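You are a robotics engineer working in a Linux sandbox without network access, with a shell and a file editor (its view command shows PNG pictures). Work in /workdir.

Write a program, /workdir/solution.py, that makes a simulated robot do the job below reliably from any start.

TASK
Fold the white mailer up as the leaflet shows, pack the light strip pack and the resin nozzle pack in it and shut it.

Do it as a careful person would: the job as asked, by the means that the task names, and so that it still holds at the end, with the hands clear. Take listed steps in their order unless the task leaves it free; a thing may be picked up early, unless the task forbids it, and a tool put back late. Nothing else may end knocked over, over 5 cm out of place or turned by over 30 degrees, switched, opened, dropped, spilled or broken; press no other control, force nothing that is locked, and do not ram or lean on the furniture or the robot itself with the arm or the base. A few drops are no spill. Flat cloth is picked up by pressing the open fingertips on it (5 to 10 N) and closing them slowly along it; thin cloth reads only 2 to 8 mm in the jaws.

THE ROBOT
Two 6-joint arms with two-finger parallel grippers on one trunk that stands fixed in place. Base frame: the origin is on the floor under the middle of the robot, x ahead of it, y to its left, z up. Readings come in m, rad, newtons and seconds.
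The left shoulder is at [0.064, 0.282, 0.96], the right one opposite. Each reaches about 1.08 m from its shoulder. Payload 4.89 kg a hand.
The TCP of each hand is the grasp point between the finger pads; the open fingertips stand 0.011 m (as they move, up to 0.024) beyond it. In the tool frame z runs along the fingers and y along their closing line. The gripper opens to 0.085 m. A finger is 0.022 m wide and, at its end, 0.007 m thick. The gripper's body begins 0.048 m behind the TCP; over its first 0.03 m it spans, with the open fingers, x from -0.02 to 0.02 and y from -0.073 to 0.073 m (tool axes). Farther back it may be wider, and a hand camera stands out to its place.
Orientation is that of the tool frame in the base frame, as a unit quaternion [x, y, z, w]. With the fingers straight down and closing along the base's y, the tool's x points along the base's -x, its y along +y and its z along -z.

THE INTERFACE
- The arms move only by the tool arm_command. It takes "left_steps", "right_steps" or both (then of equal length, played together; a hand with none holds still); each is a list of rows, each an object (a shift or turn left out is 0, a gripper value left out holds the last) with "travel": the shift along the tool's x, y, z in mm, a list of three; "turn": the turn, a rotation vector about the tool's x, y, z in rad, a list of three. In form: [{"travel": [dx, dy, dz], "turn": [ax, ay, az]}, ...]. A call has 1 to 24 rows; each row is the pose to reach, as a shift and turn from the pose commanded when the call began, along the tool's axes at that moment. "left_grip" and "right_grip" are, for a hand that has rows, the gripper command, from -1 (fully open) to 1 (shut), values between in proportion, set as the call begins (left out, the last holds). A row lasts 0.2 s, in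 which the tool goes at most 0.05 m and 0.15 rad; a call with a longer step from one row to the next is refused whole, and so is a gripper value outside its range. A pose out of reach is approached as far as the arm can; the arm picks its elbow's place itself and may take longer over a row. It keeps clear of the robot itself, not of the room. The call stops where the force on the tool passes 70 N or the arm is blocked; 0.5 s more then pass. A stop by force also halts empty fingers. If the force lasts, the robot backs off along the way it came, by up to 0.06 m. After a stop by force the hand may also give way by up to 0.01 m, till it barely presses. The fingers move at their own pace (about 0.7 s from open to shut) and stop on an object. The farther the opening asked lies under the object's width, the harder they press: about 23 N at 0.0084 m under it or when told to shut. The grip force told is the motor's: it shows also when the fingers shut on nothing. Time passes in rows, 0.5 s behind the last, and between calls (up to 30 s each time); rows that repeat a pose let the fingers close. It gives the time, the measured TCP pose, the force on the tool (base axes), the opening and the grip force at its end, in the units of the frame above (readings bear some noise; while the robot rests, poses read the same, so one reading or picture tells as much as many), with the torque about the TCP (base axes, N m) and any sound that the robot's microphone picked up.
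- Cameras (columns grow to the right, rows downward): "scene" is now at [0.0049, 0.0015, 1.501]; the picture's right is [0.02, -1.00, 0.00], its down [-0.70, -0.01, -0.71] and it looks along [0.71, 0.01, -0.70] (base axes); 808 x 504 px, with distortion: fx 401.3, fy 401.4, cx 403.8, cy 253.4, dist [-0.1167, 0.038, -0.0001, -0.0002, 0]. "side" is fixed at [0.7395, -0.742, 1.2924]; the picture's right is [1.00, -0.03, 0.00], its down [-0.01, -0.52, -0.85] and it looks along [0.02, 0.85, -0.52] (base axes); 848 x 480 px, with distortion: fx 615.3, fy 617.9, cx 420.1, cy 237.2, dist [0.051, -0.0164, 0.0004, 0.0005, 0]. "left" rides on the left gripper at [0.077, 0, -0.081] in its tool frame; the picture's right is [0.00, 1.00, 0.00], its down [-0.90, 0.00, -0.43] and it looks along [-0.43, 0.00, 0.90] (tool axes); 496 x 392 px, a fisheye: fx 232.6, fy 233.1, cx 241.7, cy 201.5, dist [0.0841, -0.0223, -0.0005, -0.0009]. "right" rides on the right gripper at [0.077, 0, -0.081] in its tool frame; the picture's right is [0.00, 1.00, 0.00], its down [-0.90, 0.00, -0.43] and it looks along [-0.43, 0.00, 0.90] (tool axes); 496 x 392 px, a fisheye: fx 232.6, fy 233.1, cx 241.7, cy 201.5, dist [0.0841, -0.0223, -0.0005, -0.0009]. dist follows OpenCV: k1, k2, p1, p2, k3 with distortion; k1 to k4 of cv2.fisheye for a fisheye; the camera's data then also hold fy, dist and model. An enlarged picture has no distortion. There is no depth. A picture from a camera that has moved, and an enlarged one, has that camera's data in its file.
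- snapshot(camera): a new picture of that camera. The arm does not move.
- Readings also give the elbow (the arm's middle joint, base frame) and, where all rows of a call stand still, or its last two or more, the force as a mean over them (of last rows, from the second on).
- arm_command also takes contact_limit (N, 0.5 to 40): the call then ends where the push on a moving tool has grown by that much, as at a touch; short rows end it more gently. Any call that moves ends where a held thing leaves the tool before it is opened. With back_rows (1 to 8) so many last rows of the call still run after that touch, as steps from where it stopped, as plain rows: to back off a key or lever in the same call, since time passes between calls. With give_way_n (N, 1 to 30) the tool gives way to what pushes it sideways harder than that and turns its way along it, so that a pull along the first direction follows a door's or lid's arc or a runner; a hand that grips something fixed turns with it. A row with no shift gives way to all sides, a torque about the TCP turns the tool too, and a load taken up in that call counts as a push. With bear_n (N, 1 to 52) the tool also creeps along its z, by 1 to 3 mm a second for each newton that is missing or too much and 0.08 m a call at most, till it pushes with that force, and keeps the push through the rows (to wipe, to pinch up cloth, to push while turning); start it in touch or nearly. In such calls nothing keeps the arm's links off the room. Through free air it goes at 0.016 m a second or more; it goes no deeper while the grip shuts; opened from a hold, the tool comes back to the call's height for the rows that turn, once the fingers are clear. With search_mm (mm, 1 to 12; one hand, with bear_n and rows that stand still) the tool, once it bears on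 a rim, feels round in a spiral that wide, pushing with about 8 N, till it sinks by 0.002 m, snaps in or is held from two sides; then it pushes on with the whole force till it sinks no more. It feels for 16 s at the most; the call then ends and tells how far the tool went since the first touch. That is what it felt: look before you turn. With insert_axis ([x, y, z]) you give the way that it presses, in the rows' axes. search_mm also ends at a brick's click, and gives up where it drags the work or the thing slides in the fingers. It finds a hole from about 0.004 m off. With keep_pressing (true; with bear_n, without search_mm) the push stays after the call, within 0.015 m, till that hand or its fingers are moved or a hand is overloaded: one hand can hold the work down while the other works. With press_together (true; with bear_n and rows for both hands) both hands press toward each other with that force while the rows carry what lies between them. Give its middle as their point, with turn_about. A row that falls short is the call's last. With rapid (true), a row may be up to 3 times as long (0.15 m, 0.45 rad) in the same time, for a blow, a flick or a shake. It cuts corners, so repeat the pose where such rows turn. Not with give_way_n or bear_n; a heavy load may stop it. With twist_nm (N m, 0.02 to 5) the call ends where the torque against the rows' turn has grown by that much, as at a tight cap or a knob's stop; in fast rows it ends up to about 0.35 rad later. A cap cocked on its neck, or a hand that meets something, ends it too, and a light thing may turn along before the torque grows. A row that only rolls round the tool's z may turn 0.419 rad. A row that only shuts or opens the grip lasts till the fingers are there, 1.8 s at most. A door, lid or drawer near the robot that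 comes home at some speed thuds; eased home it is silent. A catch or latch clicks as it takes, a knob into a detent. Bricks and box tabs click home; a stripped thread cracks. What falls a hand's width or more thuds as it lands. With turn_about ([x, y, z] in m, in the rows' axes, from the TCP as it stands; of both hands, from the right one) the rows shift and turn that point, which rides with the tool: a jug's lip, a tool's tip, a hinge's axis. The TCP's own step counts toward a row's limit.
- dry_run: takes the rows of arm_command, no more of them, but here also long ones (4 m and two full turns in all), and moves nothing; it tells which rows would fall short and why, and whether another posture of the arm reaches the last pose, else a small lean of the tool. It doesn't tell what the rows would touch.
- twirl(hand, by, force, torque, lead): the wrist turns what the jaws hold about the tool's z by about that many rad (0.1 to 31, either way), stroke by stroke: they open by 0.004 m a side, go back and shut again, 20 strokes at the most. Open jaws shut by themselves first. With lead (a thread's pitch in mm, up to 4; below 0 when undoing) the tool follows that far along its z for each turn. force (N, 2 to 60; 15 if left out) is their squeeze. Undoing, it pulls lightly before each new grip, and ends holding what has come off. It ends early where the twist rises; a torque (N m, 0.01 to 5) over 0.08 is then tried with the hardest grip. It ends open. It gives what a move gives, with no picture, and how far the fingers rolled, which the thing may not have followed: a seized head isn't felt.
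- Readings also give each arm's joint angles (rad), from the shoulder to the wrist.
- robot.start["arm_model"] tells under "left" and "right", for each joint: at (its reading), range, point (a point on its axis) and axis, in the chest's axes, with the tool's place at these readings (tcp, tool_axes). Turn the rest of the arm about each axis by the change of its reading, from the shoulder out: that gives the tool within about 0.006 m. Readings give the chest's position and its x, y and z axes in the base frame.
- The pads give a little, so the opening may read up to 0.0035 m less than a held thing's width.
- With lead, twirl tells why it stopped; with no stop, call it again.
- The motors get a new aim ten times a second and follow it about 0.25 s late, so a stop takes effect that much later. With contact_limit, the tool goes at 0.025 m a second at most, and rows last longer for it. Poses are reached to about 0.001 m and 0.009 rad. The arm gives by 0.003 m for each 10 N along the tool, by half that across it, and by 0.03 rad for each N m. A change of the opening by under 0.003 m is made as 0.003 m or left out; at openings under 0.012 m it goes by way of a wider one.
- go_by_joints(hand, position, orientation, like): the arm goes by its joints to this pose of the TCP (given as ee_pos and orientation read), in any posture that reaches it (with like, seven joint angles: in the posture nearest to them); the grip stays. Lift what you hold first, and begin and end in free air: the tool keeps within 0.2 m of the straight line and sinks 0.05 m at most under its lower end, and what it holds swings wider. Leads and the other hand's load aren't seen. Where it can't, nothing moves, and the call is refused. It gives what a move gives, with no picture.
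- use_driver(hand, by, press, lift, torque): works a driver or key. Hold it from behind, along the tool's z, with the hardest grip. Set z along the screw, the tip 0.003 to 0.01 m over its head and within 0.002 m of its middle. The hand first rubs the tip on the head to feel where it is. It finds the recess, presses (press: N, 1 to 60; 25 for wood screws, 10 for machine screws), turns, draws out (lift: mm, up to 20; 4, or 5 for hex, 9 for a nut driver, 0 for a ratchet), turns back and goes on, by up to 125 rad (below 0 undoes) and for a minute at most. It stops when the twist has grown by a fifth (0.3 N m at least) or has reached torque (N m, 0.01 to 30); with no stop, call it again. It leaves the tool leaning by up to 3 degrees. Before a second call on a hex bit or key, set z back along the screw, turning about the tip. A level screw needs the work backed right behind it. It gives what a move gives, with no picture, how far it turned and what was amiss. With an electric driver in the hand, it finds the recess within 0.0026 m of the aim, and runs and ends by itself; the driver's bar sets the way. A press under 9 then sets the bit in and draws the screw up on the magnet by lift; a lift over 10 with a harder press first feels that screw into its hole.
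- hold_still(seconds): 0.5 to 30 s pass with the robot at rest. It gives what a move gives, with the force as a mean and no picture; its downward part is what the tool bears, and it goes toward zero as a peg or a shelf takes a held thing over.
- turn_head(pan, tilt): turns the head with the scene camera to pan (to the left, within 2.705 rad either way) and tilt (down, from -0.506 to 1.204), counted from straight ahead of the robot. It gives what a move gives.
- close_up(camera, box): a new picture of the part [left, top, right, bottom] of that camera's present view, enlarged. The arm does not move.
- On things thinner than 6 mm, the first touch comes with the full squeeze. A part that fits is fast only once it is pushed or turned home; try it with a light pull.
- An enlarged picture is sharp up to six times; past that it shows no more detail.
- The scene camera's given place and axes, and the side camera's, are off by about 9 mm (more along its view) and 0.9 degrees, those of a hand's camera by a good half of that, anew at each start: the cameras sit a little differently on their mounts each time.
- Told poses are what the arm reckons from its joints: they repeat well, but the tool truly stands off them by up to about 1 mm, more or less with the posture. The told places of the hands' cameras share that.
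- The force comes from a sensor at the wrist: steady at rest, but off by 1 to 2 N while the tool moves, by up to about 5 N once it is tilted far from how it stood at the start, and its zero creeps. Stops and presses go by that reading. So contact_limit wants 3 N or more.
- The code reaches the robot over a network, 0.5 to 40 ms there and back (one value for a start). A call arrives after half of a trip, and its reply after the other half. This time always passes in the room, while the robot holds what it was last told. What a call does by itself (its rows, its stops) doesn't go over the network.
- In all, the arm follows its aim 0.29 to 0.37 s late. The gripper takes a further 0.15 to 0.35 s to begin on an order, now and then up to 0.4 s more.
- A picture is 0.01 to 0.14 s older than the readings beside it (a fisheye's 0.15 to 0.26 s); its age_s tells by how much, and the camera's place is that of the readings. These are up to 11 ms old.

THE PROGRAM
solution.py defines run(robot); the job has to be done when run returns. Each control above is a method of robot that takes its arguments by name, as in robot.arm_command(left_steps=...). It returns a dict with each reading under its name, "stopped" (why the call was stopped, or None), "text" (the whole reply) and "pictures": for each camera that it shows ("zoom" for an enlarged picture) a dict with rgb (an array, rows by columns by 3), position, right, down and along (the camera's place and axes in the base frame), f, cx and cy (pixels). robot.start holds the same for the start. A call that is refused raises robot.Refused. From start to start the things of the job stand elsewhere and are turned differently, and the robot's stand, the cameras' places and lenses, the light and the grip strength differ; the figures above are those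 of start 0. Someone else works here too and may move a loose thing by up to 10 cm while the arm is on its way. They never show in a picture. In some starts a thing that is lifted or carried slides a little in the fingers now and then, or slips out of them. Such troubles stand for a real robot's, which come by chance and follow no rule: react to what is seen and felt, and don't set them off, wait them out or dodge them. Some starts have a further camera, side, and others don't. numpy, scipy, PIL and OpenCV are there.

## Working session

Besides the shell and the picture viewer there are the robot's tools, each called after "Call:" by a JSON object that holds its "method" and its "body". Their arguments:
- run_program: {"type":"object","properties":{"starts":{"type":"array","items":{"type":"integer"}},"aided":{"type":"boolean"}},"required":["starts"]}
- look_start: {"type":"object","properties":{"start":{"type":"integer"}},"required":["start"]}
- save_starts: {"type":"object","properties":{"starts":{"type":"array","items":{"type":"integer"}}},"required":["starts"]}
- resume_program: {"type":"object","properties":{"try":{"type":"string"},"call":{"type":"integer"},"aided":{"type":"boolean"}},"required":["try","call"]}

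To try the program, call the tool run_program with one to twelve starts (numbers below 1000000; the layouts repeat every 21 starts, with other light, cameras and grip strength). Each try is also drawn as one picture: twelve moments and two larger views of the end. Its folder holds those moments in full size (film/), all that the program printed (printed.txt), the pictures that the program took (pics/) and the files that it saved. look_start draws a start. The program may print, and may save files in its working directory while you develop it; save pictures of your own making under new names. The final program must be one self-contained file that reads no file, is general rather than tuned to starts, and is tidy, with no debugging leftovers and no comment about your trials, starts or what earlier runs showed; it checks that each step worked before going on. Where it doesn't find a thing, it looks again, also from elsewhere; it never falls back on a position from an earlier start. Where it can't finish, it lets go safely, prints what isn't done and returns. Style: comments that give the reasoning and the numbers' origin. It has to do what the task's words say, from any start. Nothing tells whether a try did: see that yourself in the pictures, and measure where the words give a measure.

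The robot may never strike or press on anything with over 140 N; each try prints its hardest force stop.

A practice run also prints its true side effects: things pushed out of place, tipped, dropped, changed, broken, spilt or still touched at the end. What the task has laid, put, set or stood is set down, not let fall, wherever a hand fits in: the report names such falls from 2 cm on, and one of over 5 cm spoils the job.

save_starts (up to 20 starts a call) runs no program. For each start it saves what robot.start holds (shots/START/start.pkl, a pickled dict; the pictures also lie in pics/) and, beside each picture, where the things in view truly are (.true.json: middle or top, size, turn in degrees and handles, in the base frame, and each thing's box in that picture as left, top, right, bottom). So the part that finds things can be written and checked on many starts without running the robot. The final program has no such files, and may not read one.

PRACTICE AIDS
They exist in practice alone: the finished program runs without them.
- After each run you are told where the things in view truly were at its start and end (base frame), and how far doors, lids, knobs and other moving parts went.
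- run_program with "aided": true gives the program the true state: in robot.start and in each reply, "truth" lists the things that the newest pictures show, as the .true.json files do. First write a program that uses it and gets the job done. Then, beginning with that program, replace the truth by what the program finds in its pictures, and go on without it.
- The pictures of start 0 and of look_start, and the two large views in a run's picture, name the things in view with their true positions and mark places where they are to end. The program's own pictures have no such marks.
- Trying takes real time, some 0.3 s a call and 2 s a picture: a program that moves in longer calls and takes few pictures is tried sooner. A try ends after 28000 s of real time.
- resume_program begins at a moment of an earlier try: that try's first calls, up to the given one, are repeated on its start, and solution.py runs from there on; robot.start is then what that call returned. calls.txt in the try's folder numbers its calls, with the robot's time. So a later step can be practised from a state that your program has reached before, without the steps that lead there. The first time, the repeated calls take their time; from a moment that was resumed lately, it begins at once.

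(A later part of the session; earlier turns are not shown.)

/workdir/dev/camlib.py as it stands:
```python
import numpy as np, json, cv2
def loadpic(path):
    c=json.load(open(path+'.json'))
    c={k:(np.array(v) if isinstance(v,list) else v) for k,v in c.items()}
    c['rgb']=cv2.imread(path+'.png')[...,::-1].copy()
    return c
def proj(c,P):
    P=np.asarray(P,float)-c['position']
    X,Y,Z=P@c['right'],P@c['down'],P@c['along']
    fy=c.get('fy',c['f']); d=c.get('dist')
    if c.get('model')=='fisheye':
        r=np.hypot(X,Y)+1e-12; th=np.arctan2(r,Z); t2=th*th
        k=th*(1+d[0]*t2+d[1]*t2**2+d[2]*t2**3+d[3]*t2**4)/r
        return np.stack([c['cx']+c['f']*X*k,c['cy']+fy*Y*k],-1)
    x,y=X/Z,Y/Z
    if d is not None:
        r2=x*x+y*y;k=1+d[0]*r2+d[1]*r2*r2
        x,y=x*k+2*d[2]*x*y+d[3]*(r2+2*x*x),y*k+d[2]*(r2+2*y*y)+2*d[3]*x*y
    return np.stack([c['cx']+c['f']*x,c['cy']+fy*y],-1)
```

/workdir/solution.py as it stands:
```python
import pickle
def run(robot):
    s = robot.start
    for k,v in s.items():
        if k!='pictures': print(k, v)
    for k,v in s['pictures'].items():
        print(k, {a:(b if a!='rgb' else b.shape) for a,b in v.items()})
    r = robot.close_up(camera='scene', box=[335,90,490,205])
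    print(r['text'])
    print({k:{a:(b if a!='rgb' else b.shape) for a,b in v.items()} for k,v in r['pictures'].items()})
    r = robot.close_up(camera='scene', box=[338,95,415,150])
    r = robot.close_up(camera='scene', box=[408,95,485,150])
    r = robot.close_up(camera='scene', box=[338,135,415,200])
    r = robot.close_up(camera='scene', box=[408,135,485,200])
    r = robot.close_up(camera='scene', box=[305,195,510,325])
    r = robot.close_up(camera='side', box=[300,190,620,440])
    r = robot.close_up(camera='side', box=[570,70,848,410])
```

View /workdir/pics/rect.png

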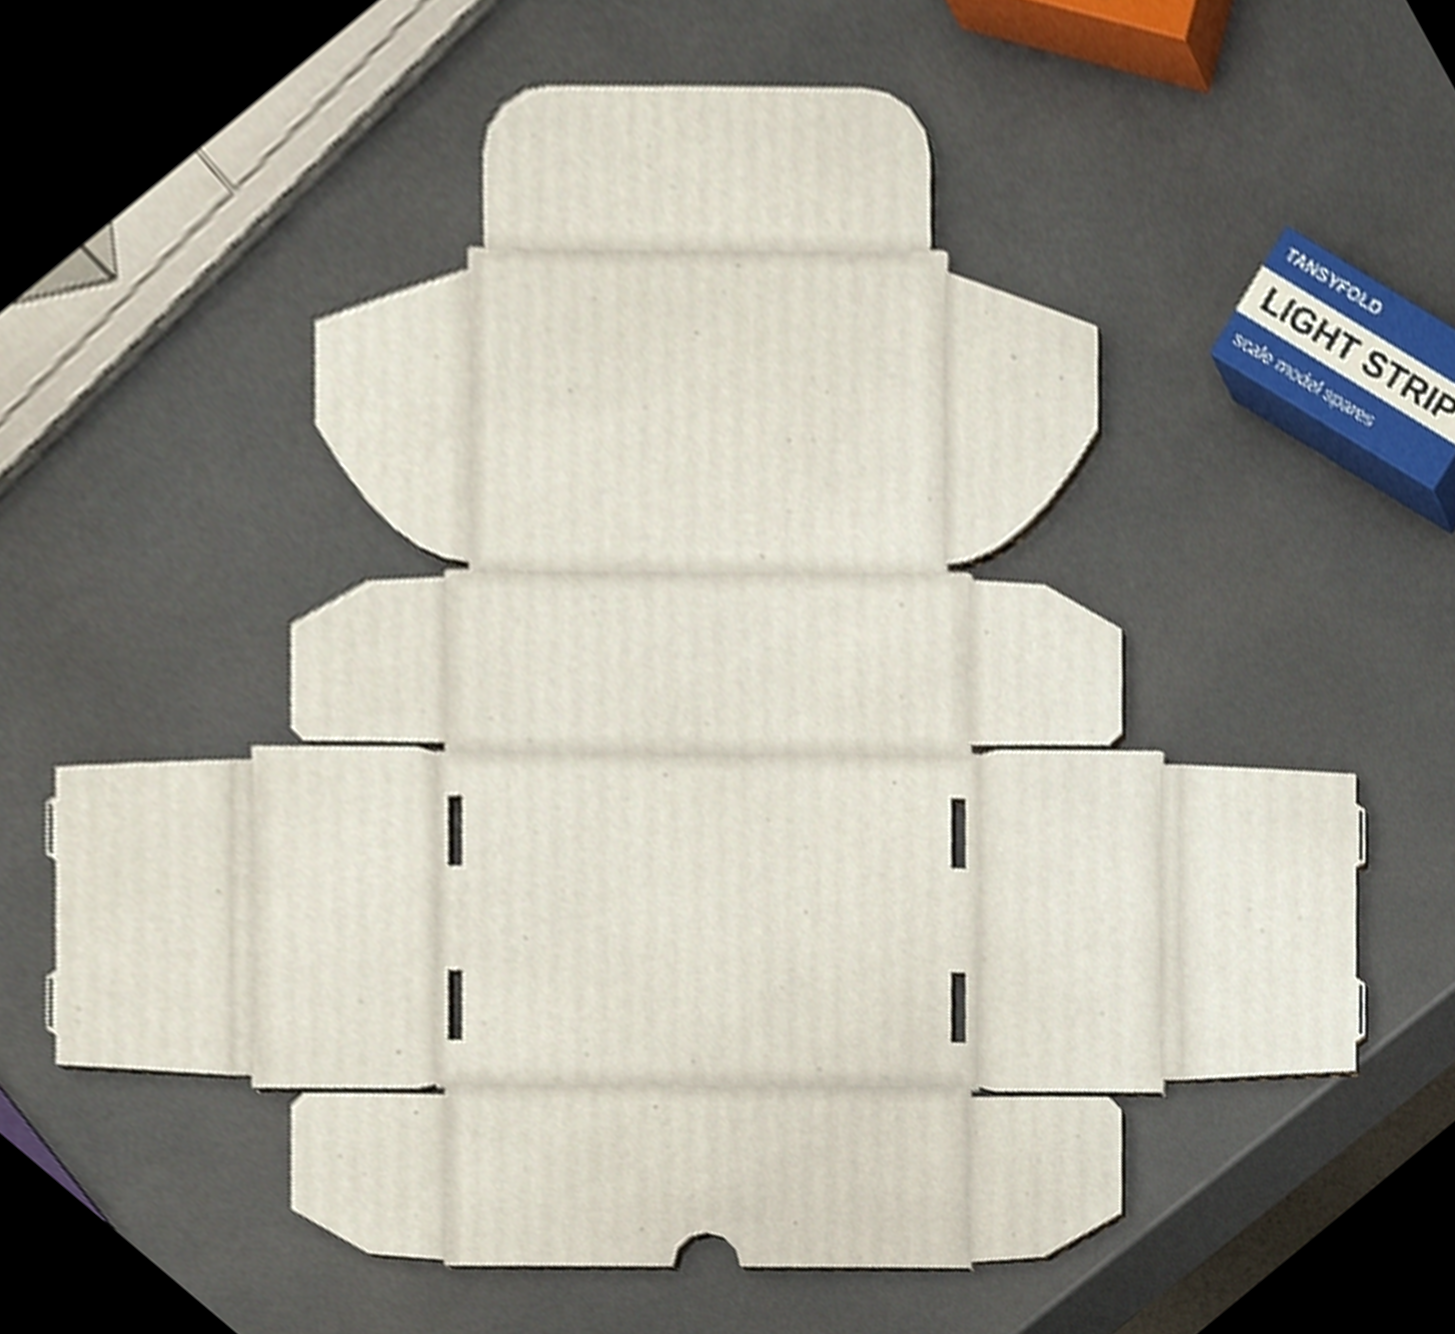

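```bash
cd /workdir && cat > dev/xlib.py <<'EOF'
import numpy as np, time, cv2
from scipy.spatial.transform import Rotation as Rot
np.set_printoptions(precision=4, suppress=True, linewidth=200)
def unit(v):
    v=np.asarray(v,float); return v/np.linalg.norm(v)
def frame(z,y):
    z=unit(z); y=unit(np.asarray(y,float)-z*np.dot(y,z)); return np.column_stack([np.cross(y,z),y,z])
def rot(axis,deg): return Rot.from_rotvec(unit(axis)*np.radians(deg)).as_matrix()
def rv(R): return Rot.from_matrix(R).as_rotvec()
class Rig:
    def __init__(s,robot):
        s.r=robot; s.last=robot.start; s.cmd={}; s.n=0
        for h in ('left','right'): s.sync(h)
    def meas(s,h):
        return np.array(s.last[h+'_ee_pos']),Rot.from_quat(s.last[h+'_orientation']).as_matrix()
    def sync(s,h): s.cmd[h]=s.meas(h)
    def F(s,h): return np.array(s.last[h+'_ft_force'])
    def T(s,h): return np.array(s.last[h+'_ft_torque'])
    def rows(s,paths,grip={},**kw):
        args={}
        for h,path in paths.items():
            p0,R0=s.cmd[h]
            args[h+'_steps']=[{'travel':(R0.T@(p-p0)*1000).tolist(),'turn':rv(R0.T@R).tolist()} for p,R in path]
            if h in grip: args[h+'_grip']=grip[h]
        t=time.time()
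        s.last=s.r.arm_command(**args,**kw); s.n+=1
        s.dt=time.time()-t
        for h,path in paths.items():
            if s.last['stopped'] or 'bear_n' in kw: s.sync(h)
            else: s.cmd[h]=path[-1]
        if s.last['stopped']: print('  STOP',s.n,s.last['stopped'])
        return s.last
    def go(s,step=0.04,turn=0.14,grip={},still=0,**kw):
        ways={h:kw.pop(h) for h in ('left','right') if h in kw}
        ways={h:([w] if isinstance(w,tuple) else w) for h,w in ways.items()}
        out={h:[] for h in ways}; cur={h:s.cmd[h] for h in ways}
        for i in range(max(map(len,ways.values()))):
            tg={h:w[min(i,len(w)-1)] for h,w in ways.items()}
            n=max(1,*[int(np.ceil(max(np.linalg.norm(tg[h][0]-cur[h][0])/step,np.linalg.norm(rv(cur[h][1].T@tg[h][1]))/turn))) for h in ways])
            for h in ways:
                (p0,R0),(p1,R1)=cur[h],tg[h]; w=rv(R0.T@R1)
                out[h]+=[(p0+(p1-p0)*k/n,R0@Rot.from_rotvec(w*k/n).as_matrix()) for k in range(1,n+1)]
            cur=tg
        for h in ways: out[h]+=[out[h][-1]]*still
        N=len(next(iter(out.values())))
        for i in range(0,N,24):
            r=s.rows({h:o[i:i+24] for h,o in out.items()},grip,**kw)
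            if r['stopped']: break
        return r
    def snap(s,cam='scene'):
        r=s.r.snapshot(camera=cam); s.n+=1; s.pic=r; return r
    def zoom(s,cam,box):
        r=s.r.close_up(camera=cam,box=box); s.n+=1; s.pic=r; return r
def angles(r):
    return {t['name'].replace('white mailer ','').replace('left ','L').replace('right ','R'):t['now'] for t in r.get('truth',[]) if 'now' in t}
def mailer(r):
    for t in r['truth']:
        if t['name']=='white mailer': return t
TIP=0.024
def at_tip(p,R,off=(0,0,TIP)): return (np.asarray(p,float)-R@np.array(off),R)
EOF
cat > dev/e1.py <<'EOF'
def run(robot):
    g=Rig(robot); m=mailer(robot.start)
    c=np.array(m['centre']); c[2]=0.73; a=np.radians(m['yaw'])
    U=np.array([np.cos(a),np.sin(a),0]);V=np.array([-np.sin(a),np.cos(a),0]);Z=np.array([0,0,1.])
    B=lambda u,v,z: c+(u*U+v*V+z*Z)/1000
    Rl=frame(-Z+0.5*U,V*1.0)   # leans to the left
    if Rl[2,0]>0: pass
    print(Rl)
    Rl=rot(V,-28)@frame(-Z,-U)
    if Rl[:,2]@U<0: Rl=rot(V,28)@frame(-Z,-U)
    Rr=frame(-Z,-U)
    r=g.go(left=at_tip(B(-55,30,60),Rl),right=at_tip(B(55,-125,80),Rr),grip={'left':1,'right':1})
    print(r['text'],g.dt,r.keys(), list(r['pictures']))
    r=g.go(left=at_tip(B(-55,30,15),Rl))
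    r=g.go(left=at_tip(B(-55,30,-5),Rl),contact_limit=5)
    print(r['text'],g.dt)
    r=g.go(left=g.cmd['left'],still=4,bear_n=15,keep_pressing=True)
    print(r['text'],g.dt)
    r=g.go(right=at_tip(B(55,-90,15),Rr))
    r=g.go(right=at_tip(B(55,-90,-5),Rr),contact_limit=4)
    print(r['text'],g.dt)
    r=g.go(right=g.cmd['right'],still=3)
    print(r['text'],g.dt)
    t=time.time();r=g.snap('side');print(time.time()-t,angles(r))
    t=time.time();r=g.snap('right');print(time.time()-t,angles(r))
    t=time.time();r=g.snap('scene');print(time.time()-t,angles(r))
    g.zoom('side',[250,100,600,400])
EOF
cat dev/xlib.py dev/e1.py > solution.py
```

```text
(no output)
```

Call:
{"method": "run_program", "body": {"starts": [18], "aided": true}}

```text
start 18: the program ran to its end; ended at 11 s after 11 calls; force stops 0; side effects: mailer is still touched; picture: runs/003_start18/film.png
truly, at the start (base frame, m): white mailer middle [0.736, -0.046, 0.731], turned -88.0 degrees; light strip pack middle [0.85, -0.219, 0.738], turned 156.0 degrees; white mailer inside top [0.74, -0.046, 0.733], turned -88.0 degrees; resin nozzle pack middle [0.882, -0.322, 0.738], turned 66.0 degrees; white mailer left front ear middle [0.649, 0.059, 0.731], turned to -0.0 degrees (shut 90.0, open 0.0); white mailer left wall top middle [0.73, 0.105, 0.731], turned to 0.0 degrees (shut 90.0, open 0.0); white mailer left inner wall middle [0.728, 0.137, 0.731], turned to 0.0 degrees (shut 90.0, open 0.0); white mailer left outer wall middle [0.731, 0.072, 0.731], turned to -0.0 degrees (shut 90.0, open 0.0); white mailer front wall middle [0.652, -0.049, 0.731], turned to 0.0 degrees (shut 90.0, open 0.0); white mailer right inner wall middle [0.743, -0.229, 0.731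], turned to 0.0 degrees (shut 90.0, open 0.0); white mailer right wall top middle [0.742, -0.197, 0.731], turned to 0.0 degrees (shut 90.0, open 0.0); white mailer left back ear middle [0.813, 0.066, 0.731], turned to 0.0 degrees (shut 90.0, open 0.0); white mailer right front ear middle [0.658, -0.158, 0.731], turned to -0.0 degrees (shut 90.0, open 0.0); white mailer right outer wall middle [0.74, -0.164, 0.731], turned to -0.0 degrees (shut 90.0, open 0.0); white mailer back wall middle [0.819, -0.043, 0.731], turned to -0.0 degrees (shut 90.0, open 0.0); white mailer right back ear middle [0.822, -0.151, 0.731], turned to 0.0 degrees (shut 90.0, open 0.0)
truly, at the end (base frame, m): white mailer middle [0.736, -0.048, 0.731], turned -88.0 degrees; light strip pack middle [0.85, -0.219, 0.738], turned 156.0 degrees; white mailer inside top [0.74, -0.048, 0.733], turned -88.0 degrees; resin nozzle pack middle [0.882, -0.322, 0.738], turned 66.0 degrees; white mailer front wall middle [0.653, -0.051, 0.732], turned to -0.0 degrees (shut 90.0, open 0.0); white mailer right front ear middle [0.659, -0.16, 0.732], turned to 0.0 degrees (shut 90.0, open 0.0); white mailer left outer wall middle [0.732, 0.07, 0.732], turned to 0.0 degrees (shut 90.0, open 0.0); white mailer left back ear middle [0.814, 0.064, 0.732], turned to 0.0 degrees (shut 90.0, open 0.0); white mailer back wall middle [0.82, -0.044, 0.731], turned to 0.0 degrees (shut 90.0, open 0.0); white mailer left wall top middle [0.73, 0.103, 0.732], turned to -0.0 degrees (shut 90.0, open 0.0); white mailer right outer wall middle [0.741, -0.166, 0.732], turned to 0.0 degrees (shut 90.0, open 0.0); white mailer left front ear middle [0.65, 0.058, 0.732], turned to 0.0 degrees (shut 90.0, open 0.0); white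 mailer left inner wall middle [0.729, 0.135, 0.732], turned to -0.0 degrees (shut 90.0, open 0.0); white mailer right wall top middle [0.742, -0.198, 0.732], turned to -0.0 degrees (shut 90.0, open 0.0); white mailer left lid wing middle [0.898, 0.057, 0.732], turned to 0.0 degrees (shut 90.0, open 0.0); white mailer lid middle [0.902, -0.041, 0.732], turned to -0.0 degrees (shut 90.0, open 0.0)
truly, parts that move: white mailer left front ear turns from 90 (shut) to 0 (open) degrees: -0 at the start, -0 to -0 on the way, 0 at the end; white mailer left wall top turns from 90 (shut) to 0 (open) degrees: 0 at the start, 0 to 0 on the way, -0 at the end; white mailer left inner wall turns from 90 (shut) to 0 (open) degrees: 0 at the start, 0 to 0 on the way, -0 at the end; white mailer left outer wall turns from 90 (shut) to 0 (open) degrees: -0 at the start, -0 to -0 on the way, 0 at the end; white mailer front wall turns from 90 (shut) to 0 (open) degrees: 0 at the start, 0 to 0 on the way, -0 at the end; white mailer right inner wall turns from 90 (shut) to 0 (open) degrees: 0 at the start, 0 to 0 on the way, 0 at the end; white mailer right wall top turns from 90 (shut) to 0 (open) degrees: 0 at the start, 0 to 0 on the way, -0 at the end; white mailer left back ear turns from 90 (shut) to 0 (open) degrees: 0 at the start, 0 to 0 on the way, 0 at the end
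e: 30.0
left_joint angles: [0.211, 0.949, 0.0, 1.323, 2.409, 1.098, 0.278]
left_elbow: [0.3961, 0.341, 1.207]
right_ee_pos: [0.6477, -0.1036, 0.7565]
right_orientation: [-0.016, 1.0, -0.001, 0.001]
right_ft_force: [1.5, -0.5, 1.2]
right_ft_torque: [0.07, 0.05, 0.01]
right_grip_width: 0.0
right_grip_force: 27.8
right_joint angles: [0.293, 0.721, 0.0, 1.648, 2.37, 1.573, 0.262]
right_elbow: [0.327, -0.332, 1.279]
right joints allow a turn about the tool's z of: [2.793, -3.316]
chest position: [-0.0005, 0.0001, 0.9602]
chest axes: [[1.0, 0.0, 0.0004], [0.0, 1.0, -0.0001], [-0.0004, 0.0001, 1.0]]
head pan, tilt: [-0.07, 0.787]
stopped in row 1 (right hand): the force on the tool changed by as much as was asked; the commanded pose now lies on the row's line, as far along as the tool got 2.980452537536621
time_s: 11.1
left_ee_pos: [0.7644, 0.0197, 0.7544]
left_orientation: [-0.017, 0.97, -0.243, 0.007]
left_ft_force: [-1.2, 5.5, 13.7]
left_mean force: [-1.47, 5.48, 13.93]
left_still pressing with: 15
left_ft_torque: [-0.1, 0.09, -0.03]
left_grip_width: 0.0
left_grip_force: 30.1
left_joint angles: [0.211, 0.949, 0.0, 1.323, 2.409, 1.098, 0.278]
left_elbow: [0.3961, 0.341, 1.207]
right_ee_pos: [0.6475, -0.1036, 0.7567]
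right_orientation: [-0.016, 1.0, -0.001, 0.0]
right_ft_force: [0.4, -0.6, 0.4]
right_mean force: [0.64, -0.56, 0.63]
right_ft_torque: [0.08, 0.06, 0.01]
right_grip_width: 0.0
right_grip_force: 30.6
right_joint angles: [0.293, 0.721, 0.0, 1.648, 2.368, 1.573, 0.262]
right_elbow: [0.327, -0.332, 1.279]
right joints allow a turn about the tool's z of: [2.793, -3.316]
chest position: [-0.0005, 0.0001, 0.9602]
chest axes: [[1.0, 0.0, 0.0004], [0.0, 1.0, -0.0001], [-0.0004, 0.0001, 1.0]]
head pan, tilt: [-0.07, 0.787] 2.7320234775543213
1.0448029041290283 {'front wall': -0.0, 'Rfront ear': 0.0, 'Louter wall': 0.0, 'Lback ear': 0.0, 'back wall': 0.0, 'Lwall top': -0.0, 'Router wall': 0.0, 'Lfront ear': 0.0, 'Linner wall': -0.0, 'Rwall top': -0.0, 'Llid wing': 0.0, 'lid': -0.0}
0.46117401123046875 {'front wall': -0.0, 'Rfront ear': 0.0, 'Louter wall': 0.0, 'Lback ear': 0.0, 'back wall': 0.0, 'Lwall top': -0.0, 'Router wall': 0.0, 'Lfront ear': 0.0, 'Linner wall': -0.0, 'Rwall top': -0.0, 'Llid wing': 0.0, 'lid': -0.0}
0.509181022644043 {'front wall': -0.0, 'Rfront ear': 0.0, 'Louter wall': 0.0, 'Lback ear': 0.0, 'back wall': 0.0, 'Lwall top': -0.0, 'Router wall': 0.0, 'Lfront ear': 0.0, 'Linner wall': -0.0, 'Rwall top': -0.0, 'Llid wing': 0.0, 'lid': -0.0}
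```

```bash
cd /workdir && grep -v -e chest -e elbow -e 'head pan' -e joint -e grip_ runs/003_start18/printed.txt | head -70; cat runs/003_start18/calls.txt; ls runs/003_start18/pics
```

```text
[[-0.0312  0.9994  0.0156]
 [ 0.8939  0.0349 -0.4469]
 [-0.4472 -0.     -0.8944]]
time_s: 2.7
left_ee_pos: [0.7639, 0.0214, 0.8114]
left_orientation: [-0.017, 0.97, -0.242, 0.004]
left_ft_force: [0.0, 0.3, 0.5]
left_ft_torque: [-0.04, 0.01, 0.01]
right_ee_pos: [0.6133, -0.1049, 0.8347]
right_orientation: [-0.016, 1.0, -0.002, 0.0]
right_ft_force: [0.2, -0.5, 0.2]
right_ft_torque: [0.07, 0.02, 0.0]
  STOP 3 stopped in row 1 (left hand): the force on the tool changed by as much as was asked; the commanded pose now lies on the row's line, as far along as the tool got
time_s: 5.2
left_ee_pos: [0.764, 0.0211, 0.7557]
left_orientation: [-0.017, 0.97, -0.243, 0.005]
left_ft_force: [-0.2, 0.7, 2.2]
left_ft_torque: [-0.1, 0.02, -0.01]
right_ee_pos: [0.6131, -0.1049, 0.8345]
right_orientation: [-0.016, 1.0, -0.001, 0.0]
right_ft_force: [-0.2, 0.0, 0.2]
right_ft_torque: [0.0, -0.03, 0.01]
stopped in row 1 (left hand): the force on the tool changed by as much as was asked; the commanded pose now lies on the row's line, as far along as the tool got 1.8657982349395752
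time_s: 6.9
left_ee_pos: [0.7644, 0.0198, 0.7544]
left_orientation: [-0.017, 0.97, -0.243, 0.007]
left_ft_force: [-1.8, 5.7, 13.9]
left_mean force: [-1.27, 4.54, 10.02]
left_still pressing with: 15
left_ft_torque: [-0.08, 0.04, 0.0]
right_ee_pos: [0.6129, -0.1049, 0.8347]
right_orientation: [-0.016, 1.0, -0.001, 0.0]
right_ft_force: [-0.3, -0.2, 0.4]
right_mean force: [-0.21, -0.18, 0.27]
right_ft_torque: [0.02, -0.04, 0.0]
  STOP 6 stopped in row 1 (right hand): the force on the tool changed by as much as was asked; the commanded pose now lies on the row's line, as far along as the tool got
time_s: 9.6
left_ee_pos: [0.7644, 0.0197, 0.7544]
left_orientation: [-0.017, 0.97, -0.243, 0.007]
left_ft_force: [-1.6, 5.5, 13.8]
left_still pressing with: 15
left_ft_torque: [-0.09, 0.07, -0.02]
right_ee_pos: [0.6477, -0.1036, 0.7565]
right_orientation: [-0.016, 1.0, -0.001, 0.001]
right_ft_force: [1.5, -0.5, 1.2]
right_ft_torque: [0.07, 0.05, 0.01]
stopped in row 1 (right hand): the force on the tool changed by as much as was asked; the commanded pose now lies on the row's line, as far along as the tool got 2.980452537536621
time_s: 11.1
left_ee_pos: [0.7644, 0.0197, 0.7544]
left_orientation: [-0.017, 0.97, -0.243, 0.007]
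left_ft_force: [-1.2, 5.5, 13.7]
left_mean force: [-1.47, 5.48, 13.93]
left_still pressing with: 15
left_ft_torque: [-0.1, 0.09, -0.03]
right_ee_pos: [0.6475, -0.1036, 0.7567]
right_orientation: [-0.016, 1.0, -0.001, 0.0]
right_ft_force: [0.4, -0.6, 0.4]
right_mean force: [0.64, -0.56, 0.63]
right_ft_torque: [0.08, 0.06, 0.01]
1.0448029041290283 {'front wall': -0.0, 'Rfront ear': 0.0, 'Louter wall': 0.0, 'Lback ear': 0.0, 'back wall': 0.0, 'Lwall top': -0.0, 'Router wall': 0.0, 'Lfront ear': 0.0, 'Linner wall': -0.0, 'Rwall top': -0.0, 'Llid wing': 0.0, 'lid': -0.0}
0.46117401123046875 {'front wall': -0.0, 'Rfront ear': 0.0, 'Louter wall': 0.0, 'Lback ear': 0.0, 'back wall': 0.0, 'Lwall top': -0.0, 'Router wall': 0.0, 'Lfront ear': 0.0, 'Linner wall': -0.0, 'Rwall top': -0.0, 'Llid wing': 0.0, 'lid': -0.0}
0.509181022644043 {'front wall': -0.0, 'Rfront ear': 0.0, 'Louter wall': 0.0, 'Lback ear': 0.0, 'back wall': 0.0, 'Lwall top': -0.0, 'Router wall': 0.0, 'Lfront ear': 0.0, 'Linner wall': -0.0, 'Rwall top': -0.0, 'Llid wing': 0.0, 'lid': -0.0}
1 2.7 s arm_command
2 3.8 s arm_command
3 5.2 s arm_command
4 6.9 s arm_command
5 8.0 s arm_command
6 9.6 s arm_command
7 11.1 s arm_command
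8 11.1 s snapshot
9 11.1 s snapshot
10 11.2 s snapshot
11 11.2 s close_up
000_left.json
000_left.png
000_right.json
000_right.png
000_scene.json
000_scene.png
000_side.json
000_side.png
010_side.json
010_side.png
011_right.json
011_right.png
012_scene.json
012_scene.png
013_zoom.json
013_zoom.png
```

View /workdir/runs/003_start18/pics/011_zoom.png

```text
The path /workdir/runs/003_start18/pics/011_zoom.png does not exist. Please provide a valid path.
```

View /workdir/runs/003_start18/pics/013_zoom.png

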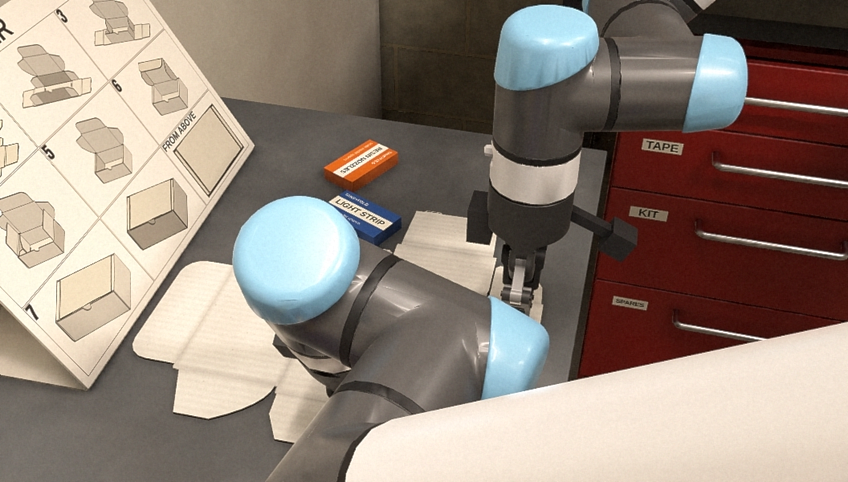

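```bash
cd /workdir && cat > dev/e2.py <<'EOF'
def run(robot):
    g=Rig(robot); Z=np.array([0,0,1.])
    c=robot.start['pictures']['side']; print(c['position'])
    # hand hanging in front of the side camera
    p=np.array([0.74,-0.15,0.95])
    def shot():
        P=g.meas('right')[0]+np.array([0,0,0.07])-c['position']
        x,y=P@c['right']/(P@c['along']),P@c['down']/(P@c['along'])
        u,v=c['cx']+c['f']*x,c['cy']+c['f']*y
        g.zoom('side',[int(u-180),int(max(0,v-110)),int(u+180),int(max(0,v-110))+220]); print(g.meas('right'))
    d=unit(p+np.array([0,0,0.03])-c['position']); zz=-unit(Z-d*(Z@d))
    X=np.array([1.,0,0])
    for gr in (1,-1):
        g.go(right=(p,frame(zz,-d)),grip={'right':gr},still=3); shot()
    for gr in (-1,0,1):
        g.go(right=(p,frame(zz,X)),grip={'right':gr},still=3); shot()
EOF
cat dev/xlib.py dev/e2.py > solution.py
```

```text
(no output)
```

Call:
{"method": "run_program", "body": {"starts": [0]}}

```text
start 0: the program ran to its end; ended at 15 s after 11 calls; force stops 0; side effects: none; picture: runs/004_start0/film.png
truly, at the start (base frame, m): white mailer middle [0.756, 0.07, 0.731], turned -129.0 degrees; light strip pack middle [0.754, -0.207, 0.738], turned -160.0 degrees; white mailer inside top [0.759, 0.067, 0.733], turned -129.0 degrees; resin nozzle pack middle [0.916, -0.22, 0.738], turned -143.0 degrees; white mailer left front ear middle [0.759, 0.206, 0.731], turned to -0.0 degrees (shut 90.0, open 0.0); white mailer front wall middle [0.691, 0.122, 0.731], turned to 0.0 degrees (shut 90.0, open 0.0); white mailer right inner wall middle [0.642, -0.073, 0.731], turned to 0.0 degrees (shut 90.0, open 0.0); duster middle [0.836, 0.466, 0.746], its own corners [[0.791, 0.57, 0.733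], [0.886, 0.51, 0.733], [0.779, 0.372, 0.733], [0.861, 0.462, 0.747]], 27% lying open; white mailer left wall top middle [0.85, 0.188, 0.731], turned to 0.0 degrees (shut 90.0, open 0.0); white mailer left outer wall middle [0.83, 0.162, 0.731], turned to -0.0 degrees (shut 90.0, open 0.0); white mailer left inner wall middle [0.87, 0.213, 0.731], turned to 0.0 degrees (shut 90.0, open 0.0); white mailer right lid wing middle [0.824, -0.111, 0.731], turned to 0.0 degrees (shut 90.0, open 0.0); white mailer right back ear middle [0.753, -0.066, 0.731], turned to 0.0 degrees (shut 90.0, open 0.0); white mailer right wall top middle [0.662, -0.048, 0.731], turned to 0.0 degrees (shut 90.0, open 0.0); white mailer right outer wall middle [0.683, -0.022, 0.731], turned to -0.0 degrees (shut 90.0, open 0.0); white mailer right front ear middle [0.624, 0.036, 0.731], turned to -0.0 degrees (shut 90.0, open 0.0)
truly, at the end (base frame, m): white mailer middle [0.756, 0.07, 0.731], turned -129.0 degrees; light strip pack middle [0.754, -0.207, 0.738], turned -160.0 degrees; white mailer inside top [0.759, 0.067, 0.733], turned -129.0 degrees; resin nozzle pack middle [0.916, -0.22, 0.738], turned -143.0 degrees; white mailer right back ear middle [0.753, -0.066, 0.731], turned to 0.0 degrees (shut 90.0, open 0.0); white mailer right lid wing middle [0.824, -0.111, 0.731], turned to 0.0 degrees (shut 90.0, open 0.0); white mailer right inner wall middle [0.642, -0.073, 0.731], turned to 0.0 degrees (shut 90.0, open 0.0); white mailer right wall top middle [0.662, -0.048, 0.731], turned to 0.0 degrees (shut 90.0, open 0.0); white mailer right outer wall middle [0.683, -0.022, 0.731], turned to -0.0 degrees (shut 90.0, open 0.0); white mailer back wall middle [0.821, 0.018,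 0.731], turned to -0.0 degrees (shut 90.0, open 0.0); white mailer lid middle [0.885, -0.033, 0.731], turned to -0.0 degrees (shut 90.0, open 0.0); white mailer right front ear middle [0.624, 0.036, 0.731], turned to -0.0 degrees (shut 90.0, open 0.0); white mailer tuck flap middle [0.947, -0.082, 0.731], turned to -0.0 degrees (shut 90.0, open 0.0); white mailer left front ear middle [0.759, 0.206, 0.731], turned to -0.0 degrees (shut 90.0, open 0.0); white mailer front wall middle [0.691, 0.122, 0.731], turned to 0.0 degrees (shut 90.0, open 0.0); white mailer left lid wing middle [0.947, 0.044, 0.731], turned to 0.0 degrees (shut 90.0, open 0.0)
truly, parts that move: white mailer left front ear turns from 90 (shut) to 0 (open) degrees: -0 at the start, -0 to -0 on the way, -0 at the end; white mailer front wall turns from 90 (shut) to 0 (open) degrees: 0 at the start, 0 to 0 on the way, 0 at the end; white mailer right inner wall turns from 90 (shut) to 0 (open) degrees: 0 at the start, 0 to 0 on the way, 0 at the end; white mailer left wall top turns from 90 (shut) to 0 (open) degrees: 0 at the start, 0 to 0 on the way, 0 at the end; white mailer left outer wall turns from 90 (shut) to 0 (open) degrees: -0 at the start, -0 to -0 on the way, -0 at the end; white mailer left inner wall turns from 90 (shut) to 0 (open) degrees: 0 at the start, 0 to 0 on the way, 0 at the end; white mailer right lid wing turns from 90 (shut) to 0 (open) degrees: 0 at the start, 0 to 0 on the way, 0 at the end; white mailer right back ear turns from 90 (shut) to 0 (open) degrees: 0 at the start, 0 to 0 on the way, 0 at the end
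[ 0.7395 -0.742   1.2924]
(array([ 0.7405, -0.1498,  0.95  ]), array([[ 1.    , -0.0015, -0.0024],
       [-0.0024, -0.8819, -0.4714],
       [-0.0015,  0.4714, -0.8819]]))
(array([ 0.7405, -0.1498,  0.95  ]), array([[ 1.    , -0.0015, -0.0024],
       [-0.0024, -0.8819, -0.4714],
       [-0.0015,  0.4714, -0.8819]]))
(array([ 0.7392, -0.1478,  0.9503]), array([[ 0.9525,  0.3044, -0.0111],
       [ 0.2629, -0.84  , -0.4747],
       [-0.1538,  0.4492, -0.8801]]))
(array([ 0.7393, -0.1479,  0.9502]), array([[ 0.9525,  0.3044, -0.0111],
       [ 0.2629, -0.84  , -0.4747],
       [-0.1538,  0.4492, -0.8801]]))
(array([ 0.7393, -0.1479,  0.9502]), array([[ 0.9525,  0.3044, -0.0111],
       [ 0.2629, -0.84  , -0.4747],
       [-0.1538,  0.4492, -0.8801]]))
```

```bash
cd /workdir && ls runs/004_start0/pics | tr '\n' ' '; python3 - <<'EOF'
import cv2,glob,numpy as np
fs=sorted(glob.glob('runs/004_start0/pics/*zoom.png'))
ims=[cv2.imread(f) for f in fs[:2]]
ims=[(255*(i/255.)**0.5).astype('u1') for i in ims]
cv2.imwrite('pics/a.png',np.hstack(ims))
EOF
sed -i 's/frame(zz,X)/frame(zz,-X)/; s/for gr in (1,-1):/for gr in ():/' dev/e2.py; cat dev/xlib.py dev/e2.py > solution.py
```

```text
000_left.json 000_left.png 000_right.json 000_right.png 000_scene.json 000_scene.png 000_side.json 000_side.png 004_zoom.json 004_zoom.png 006_zoom.json 006_zoom.png 008_zoom.json 008_zoom.png 011_zoom.json 011_zoom.png 013_zoom.json 013_zoom.png 
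```

View /workdir/pics/a.png

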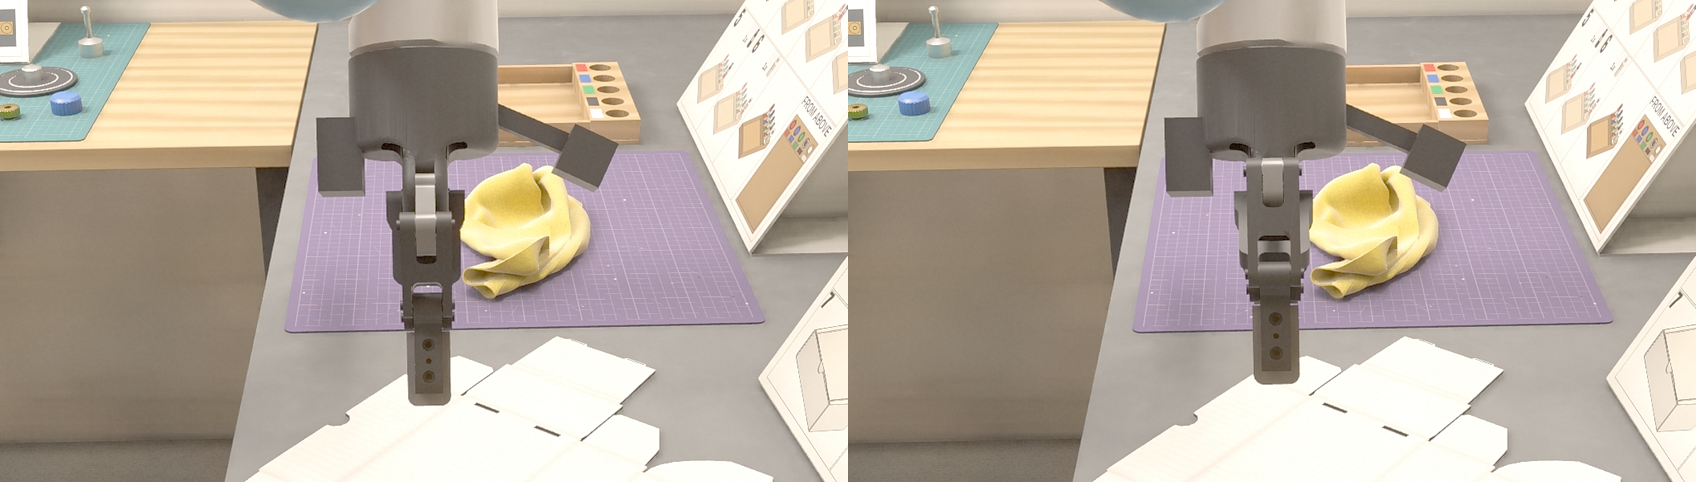

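Call:
{"method": "run_program", "body": {"starts": [0]}}

```text
start 0: the program ran to its end; ended at 8 s after 6 calls; force stops 0; side effects: none; picture: runs/005_start0/film.png
truly, at the start (base frame, m): white mailer middle [0.756, 0.07, 0.731], turned -129.0 degrees; light strip pack middle [0.754, -0.207, 0.738], turned -160.0 degrees; white mailer inside top [0.759, 0.067, 0.733], turned -129.0 degrees; resin nozzle pack middle [0.916, -0.22, 0.738], turned -143.0 degrees; white mailer left front ear middle [0.759, 0.206, 0.731], turned to -0.0 degrees (shut 90.0, open 0.0); white mailer front wall middle [0.691, 0.122, 0.731], turned to 0.0 degrees (shut 90.0, open 0.0); white mailer right inner wall middle [0.642, -0.073, 0.731], turned to 0.0 degrees (shut 90.0, open 0.0); duster middle [0.836, 0.466, 0.746], its own corners [[0.791, 0.57, 0.733], [0.886, 0.51, 0.733], [0.779, 0.372, 0.733], [0.861, 0.462, 0.747]], 27% lying open; white mailer left wall top middle [0.85, 0.188, 0.731], turned to 0.0 degrees (shut 90.0, open 0.0); white mailer left outer wall middle [0.83, 0.162, 0.731], turned to -0.0 degrees (shut 90.0, open 0.0); white mailer left inner wall middle [0.87, 0.213, 0.731], turned to 0.0 degrees (shut 90.0, open 0.0); white mailer right lid wing middle [0.824, -0.111, 0.731], turned to 0.0 degrees (shut 90.0, open 0.0); white mailer right back ear middle [0.753, -0.066, 0.731], turned to 0.0 degrees (shut 90.0, open 0.0); white mailer right wall top middle [0.662, -0.048, 0.731], turned to 0.0 degrees (shut 90.0, open 0.0); white mailer right outer wall middle [0.683, -0.022, 0.731], turned to -0.0 degrees (shut 90.0, open 0.0); white mailer right front ear middle [0.624, 0.036, 0.731], turned to -0.0 degrees (shut 90.0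, open 0.0)
truly, at the end (base frame, m): white mailer middle [0.756, 0.07, 0.731], turned -129.0 degrees; light strip pack middle [0.754, -0.207, 0.738], turned -160.0 degrees; white mailer inside top [0.759, 0.067, 0.733], turned -129.0 degrees; resin nozzle pack middle [0.916, -0.22, 0.738], turned -143.0 degrees; white mailer right back ear middle [0.753, -0.066, 0.731], turned to 0.0 degrees (shut 90.0, open 0.0); white mailer right lid wing middle [0.824, -0.111, 0.731], turned to 0.0 degrees (shut 90.0, open 0.0); white mailer right inner wall middle [0.642, -0.073, 0.731], turned to 0.0 degrees (shut 90.0, open 0.0); white mailer right wall top middle [0.662, -0.048, 0.731], turned to 0.0 degrees (shut 90.0, open 0.0); white mailer right outer wall middle [0.683, -0.022, 0.731], turned to -0.0 degrees (shut 90.0, open 0.0); white mailer lid middle [0.885, -0.033, 0.731], turned to -0.0 degrees (shut 90.0, open 0.0); white mailer back wall middle [0.821, 0.018, 0.731], turned to -0.0 degrees (shut 90.0, open 0.0); white mailer tuck flap middle [0.947, -0.082, 0.731], turned to -0.0 degrees (shut 90.0, open 0.0); white mailer right front ear middle [0.624, 0.036, 0.731], turned to -0.0 degrees (shut 90.0, open 0.0); white mailer left front ear middle [0.759, 0.206, 0.731], turned to -0.0 degrees (shut 90.0, open 0.0); white mailer front wall middle [0.691, 0.122, 0.731], turned to 0.0 degrees (shut 90.0, open 0.0); white mailer left lid wing middle [0.947, 0.044, 0.731], turned to 0.0 degrees (shut 90.0, open 0.0)
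truly, parts that move: white mailer left front ear turns from 90 (shut) to 0 (open) degrees: -0 at the start, -0 to -0 on the way, -0 at the end; white mailer front wall turns from 90 (shut) to 0 (open) degrees: 0 at the start, 0 to 0 on the way, 0 at the end; white mailer right inner wall turns from 90 (shut) to 0 (open) degrees: 0 at the start, 0 to 0 on the way, 0 at the end; white mailer left wall top turns from 90 (shut) to 0 (open) degrees: 0 at the start, 0 to 0 on the way, 0 at the end; white mailer left outer wall turns from 90 (shut) to 0 (open) degrees: -0 at the start, -0 to -0 on the way, -0 at the end; white mailer left inner wall turns from 90 (shut) to 0 (open) degrees: 0 at the start, 0 to 0 on the way, 0 at the end; white mailer right lid wing turns from 90 (shut) to 0 (open) degrees: 0 at the start, 0 to 0 on the way, 0 at the end; white mailer right back ear turns from 90 (shut) to 0 (open) degrees: 0 at the start, 0 to 0 on the way, 0 at the end
[ 0.7395 -0.742   1.2924]
(array([ 0.7404, -0.1503,  0.9503]), array([[-0.0007, -1.    , -0.0031],
       [-0.8844,  0.0021, -0.4666],
       [ 0.4667,  0.0024, -0.8844]]))
(array([ 0.7404, -0.1504,  0.9504]), array([[-0.0007, -1.    , -0.0031],
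       [-0.8844,  0.0021, -0.4666],
       [ 0.4667,  0.0024, -0.8844]]))
(array([ 0.7404, -0.1504,  0.9504]), array([[-0.0007, -1.    , -0.0031],
       [-0.8844,  0.0021, -0.4666],
       [ 0.4667,  0.0024, -0.8844]]))
```

```bash
cd /workdir && cat > /tmp/m5.py <<'EOF'
import sys; sys.path.insert(0,'dev')
from camlib import *
import glob
def view(f,p,R,ax):
    c=loadpic(f[:-4]); s=0.4
    A=np.arange(-110,110,s);Zs=np.arange(-150,40,s);AA,ZZ=np.meshgrid(A,Zs)
    P=p+(AA[...,None]*R[:,ax]+ZZ[...,None]*R[:,2])/1000
    q=proj(c,P).astype('f4'); im=cv2.remap(c['rgb'],q[...,0],q[...,1],cv2.INTER_CUBIC)[...,::-1]
    im=(255*(im/255.)**0.55).astype('u1').copy()
    for a in range(-100,101,20):
        x=int((a+110)/s);cv2.line(im,(x,0),(x,im.shape[0]),(0,0,255) if a==0 else (255,120,0),1);cv2.putText(im,str(a),(x+1,12),0,0.35,(0,0,255))
    for z in range(-140,41,20):
        y=int((z+150)/s);cv2.line(im,(0,y),(im.shape[1],y),(0,0,255) if z==0 else (255,120,0),1);cv2.putText(im,str(z),(0,y-2),0,0.35,(0,0,255))
    return im
R1=np.array([[ 1.,-0.0015,-0.0024],[-0.0024,-0.8819,-0.4714],[-0.0015,0.4714,-0.8819]])
R2=np.array([[-0.0007,-1.,-0.0031],[-0.8844,0.0021,-0.4666],[0.4667,0.0024,-0.8844]])
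a=[view(f,np.array([0.7405,-0.1498,0.95]),R1,0) for f in sorted(glob.glob('runs/004_start0/pics/*zoom.png'))[:2]]
b=[view(f,np.array([0.7404,-0.1504,0.9504]),R2,1) for f in sorted(glob.glob('runs/005_start0/pics/*zoom.png'))]
cv2.imwrite('pics/a.png',np.vstack([np.hstack(a+[a[0]*0]),np.hstack(b)]))
EOF
python3 /tmp/m5.py
```

```text
(no output)
```

View /workdir/pics/a.png

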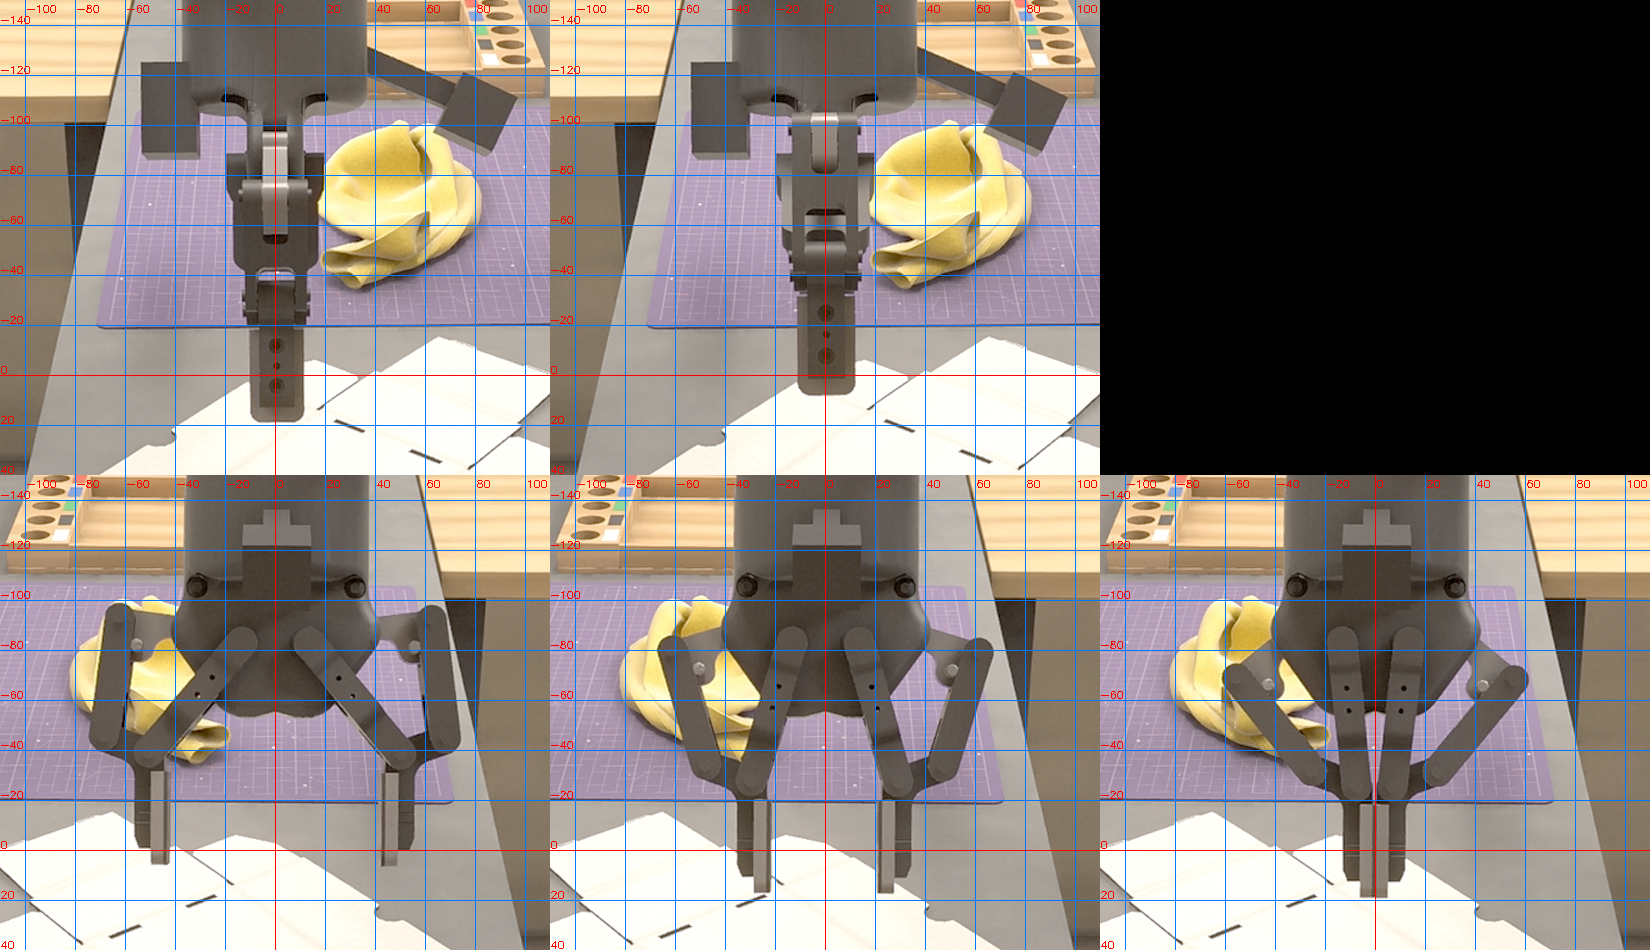

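```bash
cd /workdir && cat > dev/e3.py <<'EOF'
def run(robot):
    g=Rig(robot); m=mailer(robot.start)
    c=np.array(m['centre']); c[2]=0.73; a=np.radians(m['yaw'])
    U=np.array([np.cos(a),np.sin(a),0]);V=np.array([-np.sin(a),np.cos(a),0]);Z=np.array([0,0,1.])
    B=lambda u,v,z: c+(u*U+v*V+z*Z)/1000
    def loc(h):
        p,R=g.meas(h); d=(p+R[:,2]*TIP-c)*1000; return np.array([d@U,d@V,d[2]])
    def log(tag,snap=True):
        a0=angles(g.last).get('front wall')
        a1=angles(g.snap('scene')).get('front wall') if snap else None
        F=np.array(g.last.get('right_mean force',g.F('right')))
        print(tag,np.round(loc('right'),1),'F',np.round([F@U,F@V,F[2]],2),a0,a1)
    Rl=rot(V,-28)@frame(-Z,-U)
    if Rl[:,2]@U<0: Rl=rot(V,28)@frame(-Z,-U)
    Rr=frame(-Z,-U)
    g.go(left=[at_tip(B(-65,30,60),Rl),at_tip(B(-65,30,12),Rl)],right=[at_tip(B(45,-132,80),Rr),at_tip(B(45,-132,12),Rr)],grip={'left':1,'right':1})
    g.go(left=at_tip(B(-65,30,-5),Rl),contact_limit=5)
    g.go(left=g.cmd['left'],still=4,bear_n=20,keep_pressing=True)
    g.go(right=at_tip(B(45,-132,-5),Rr),contact_limit=3,step=0.002); log('table',0)
    zt=loc('right')[2]
    g.go(right=at_tip(B(45,-132,0.6),Rr),still=3); log('hover',0)
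    g.go(right=at_tip(B(45,-115,0.6),Rr),contact_limit=3,step=0.002); log('edge',0)
    g.go(right=g.cmd['right'],still=3); log('edge',0)
    ve=loc('right')[1]+11; L=-54-ve-0.7; print('L',L)
    def P(th):
        t=np.radians(th)
        if th<=90: return at_tip(B(45,-54-L*np.cos(t)-11,min(0.6+L*np.sin(t),45)),Rr)
        return at_tip(B(45,-54-45/np.tan(t)-12.5,45 if th<120 else 45),Rr)
    last=0
    for th in (0,5,10,20,35,50,70,90):
        g.go(right=[P(t) for t in np.linspace(last,th,4)],still=3); last=th; log(th)
    for th in (70,50,35):
        g.go(right=at_tip(B(45,-54-60*np.cos(np.radians(th))-11,25),Rr),still=3,step=0.01); log(th)
    g.go(right=at_tip(B(45,-135,25),Rr),still=3,step=0.01); log('off')
    robot.hold_still(seconds=10); log('10s')
EOF
cat dev/xlib.py dev/e3.py > solution.py
```

```text
(no output)
```

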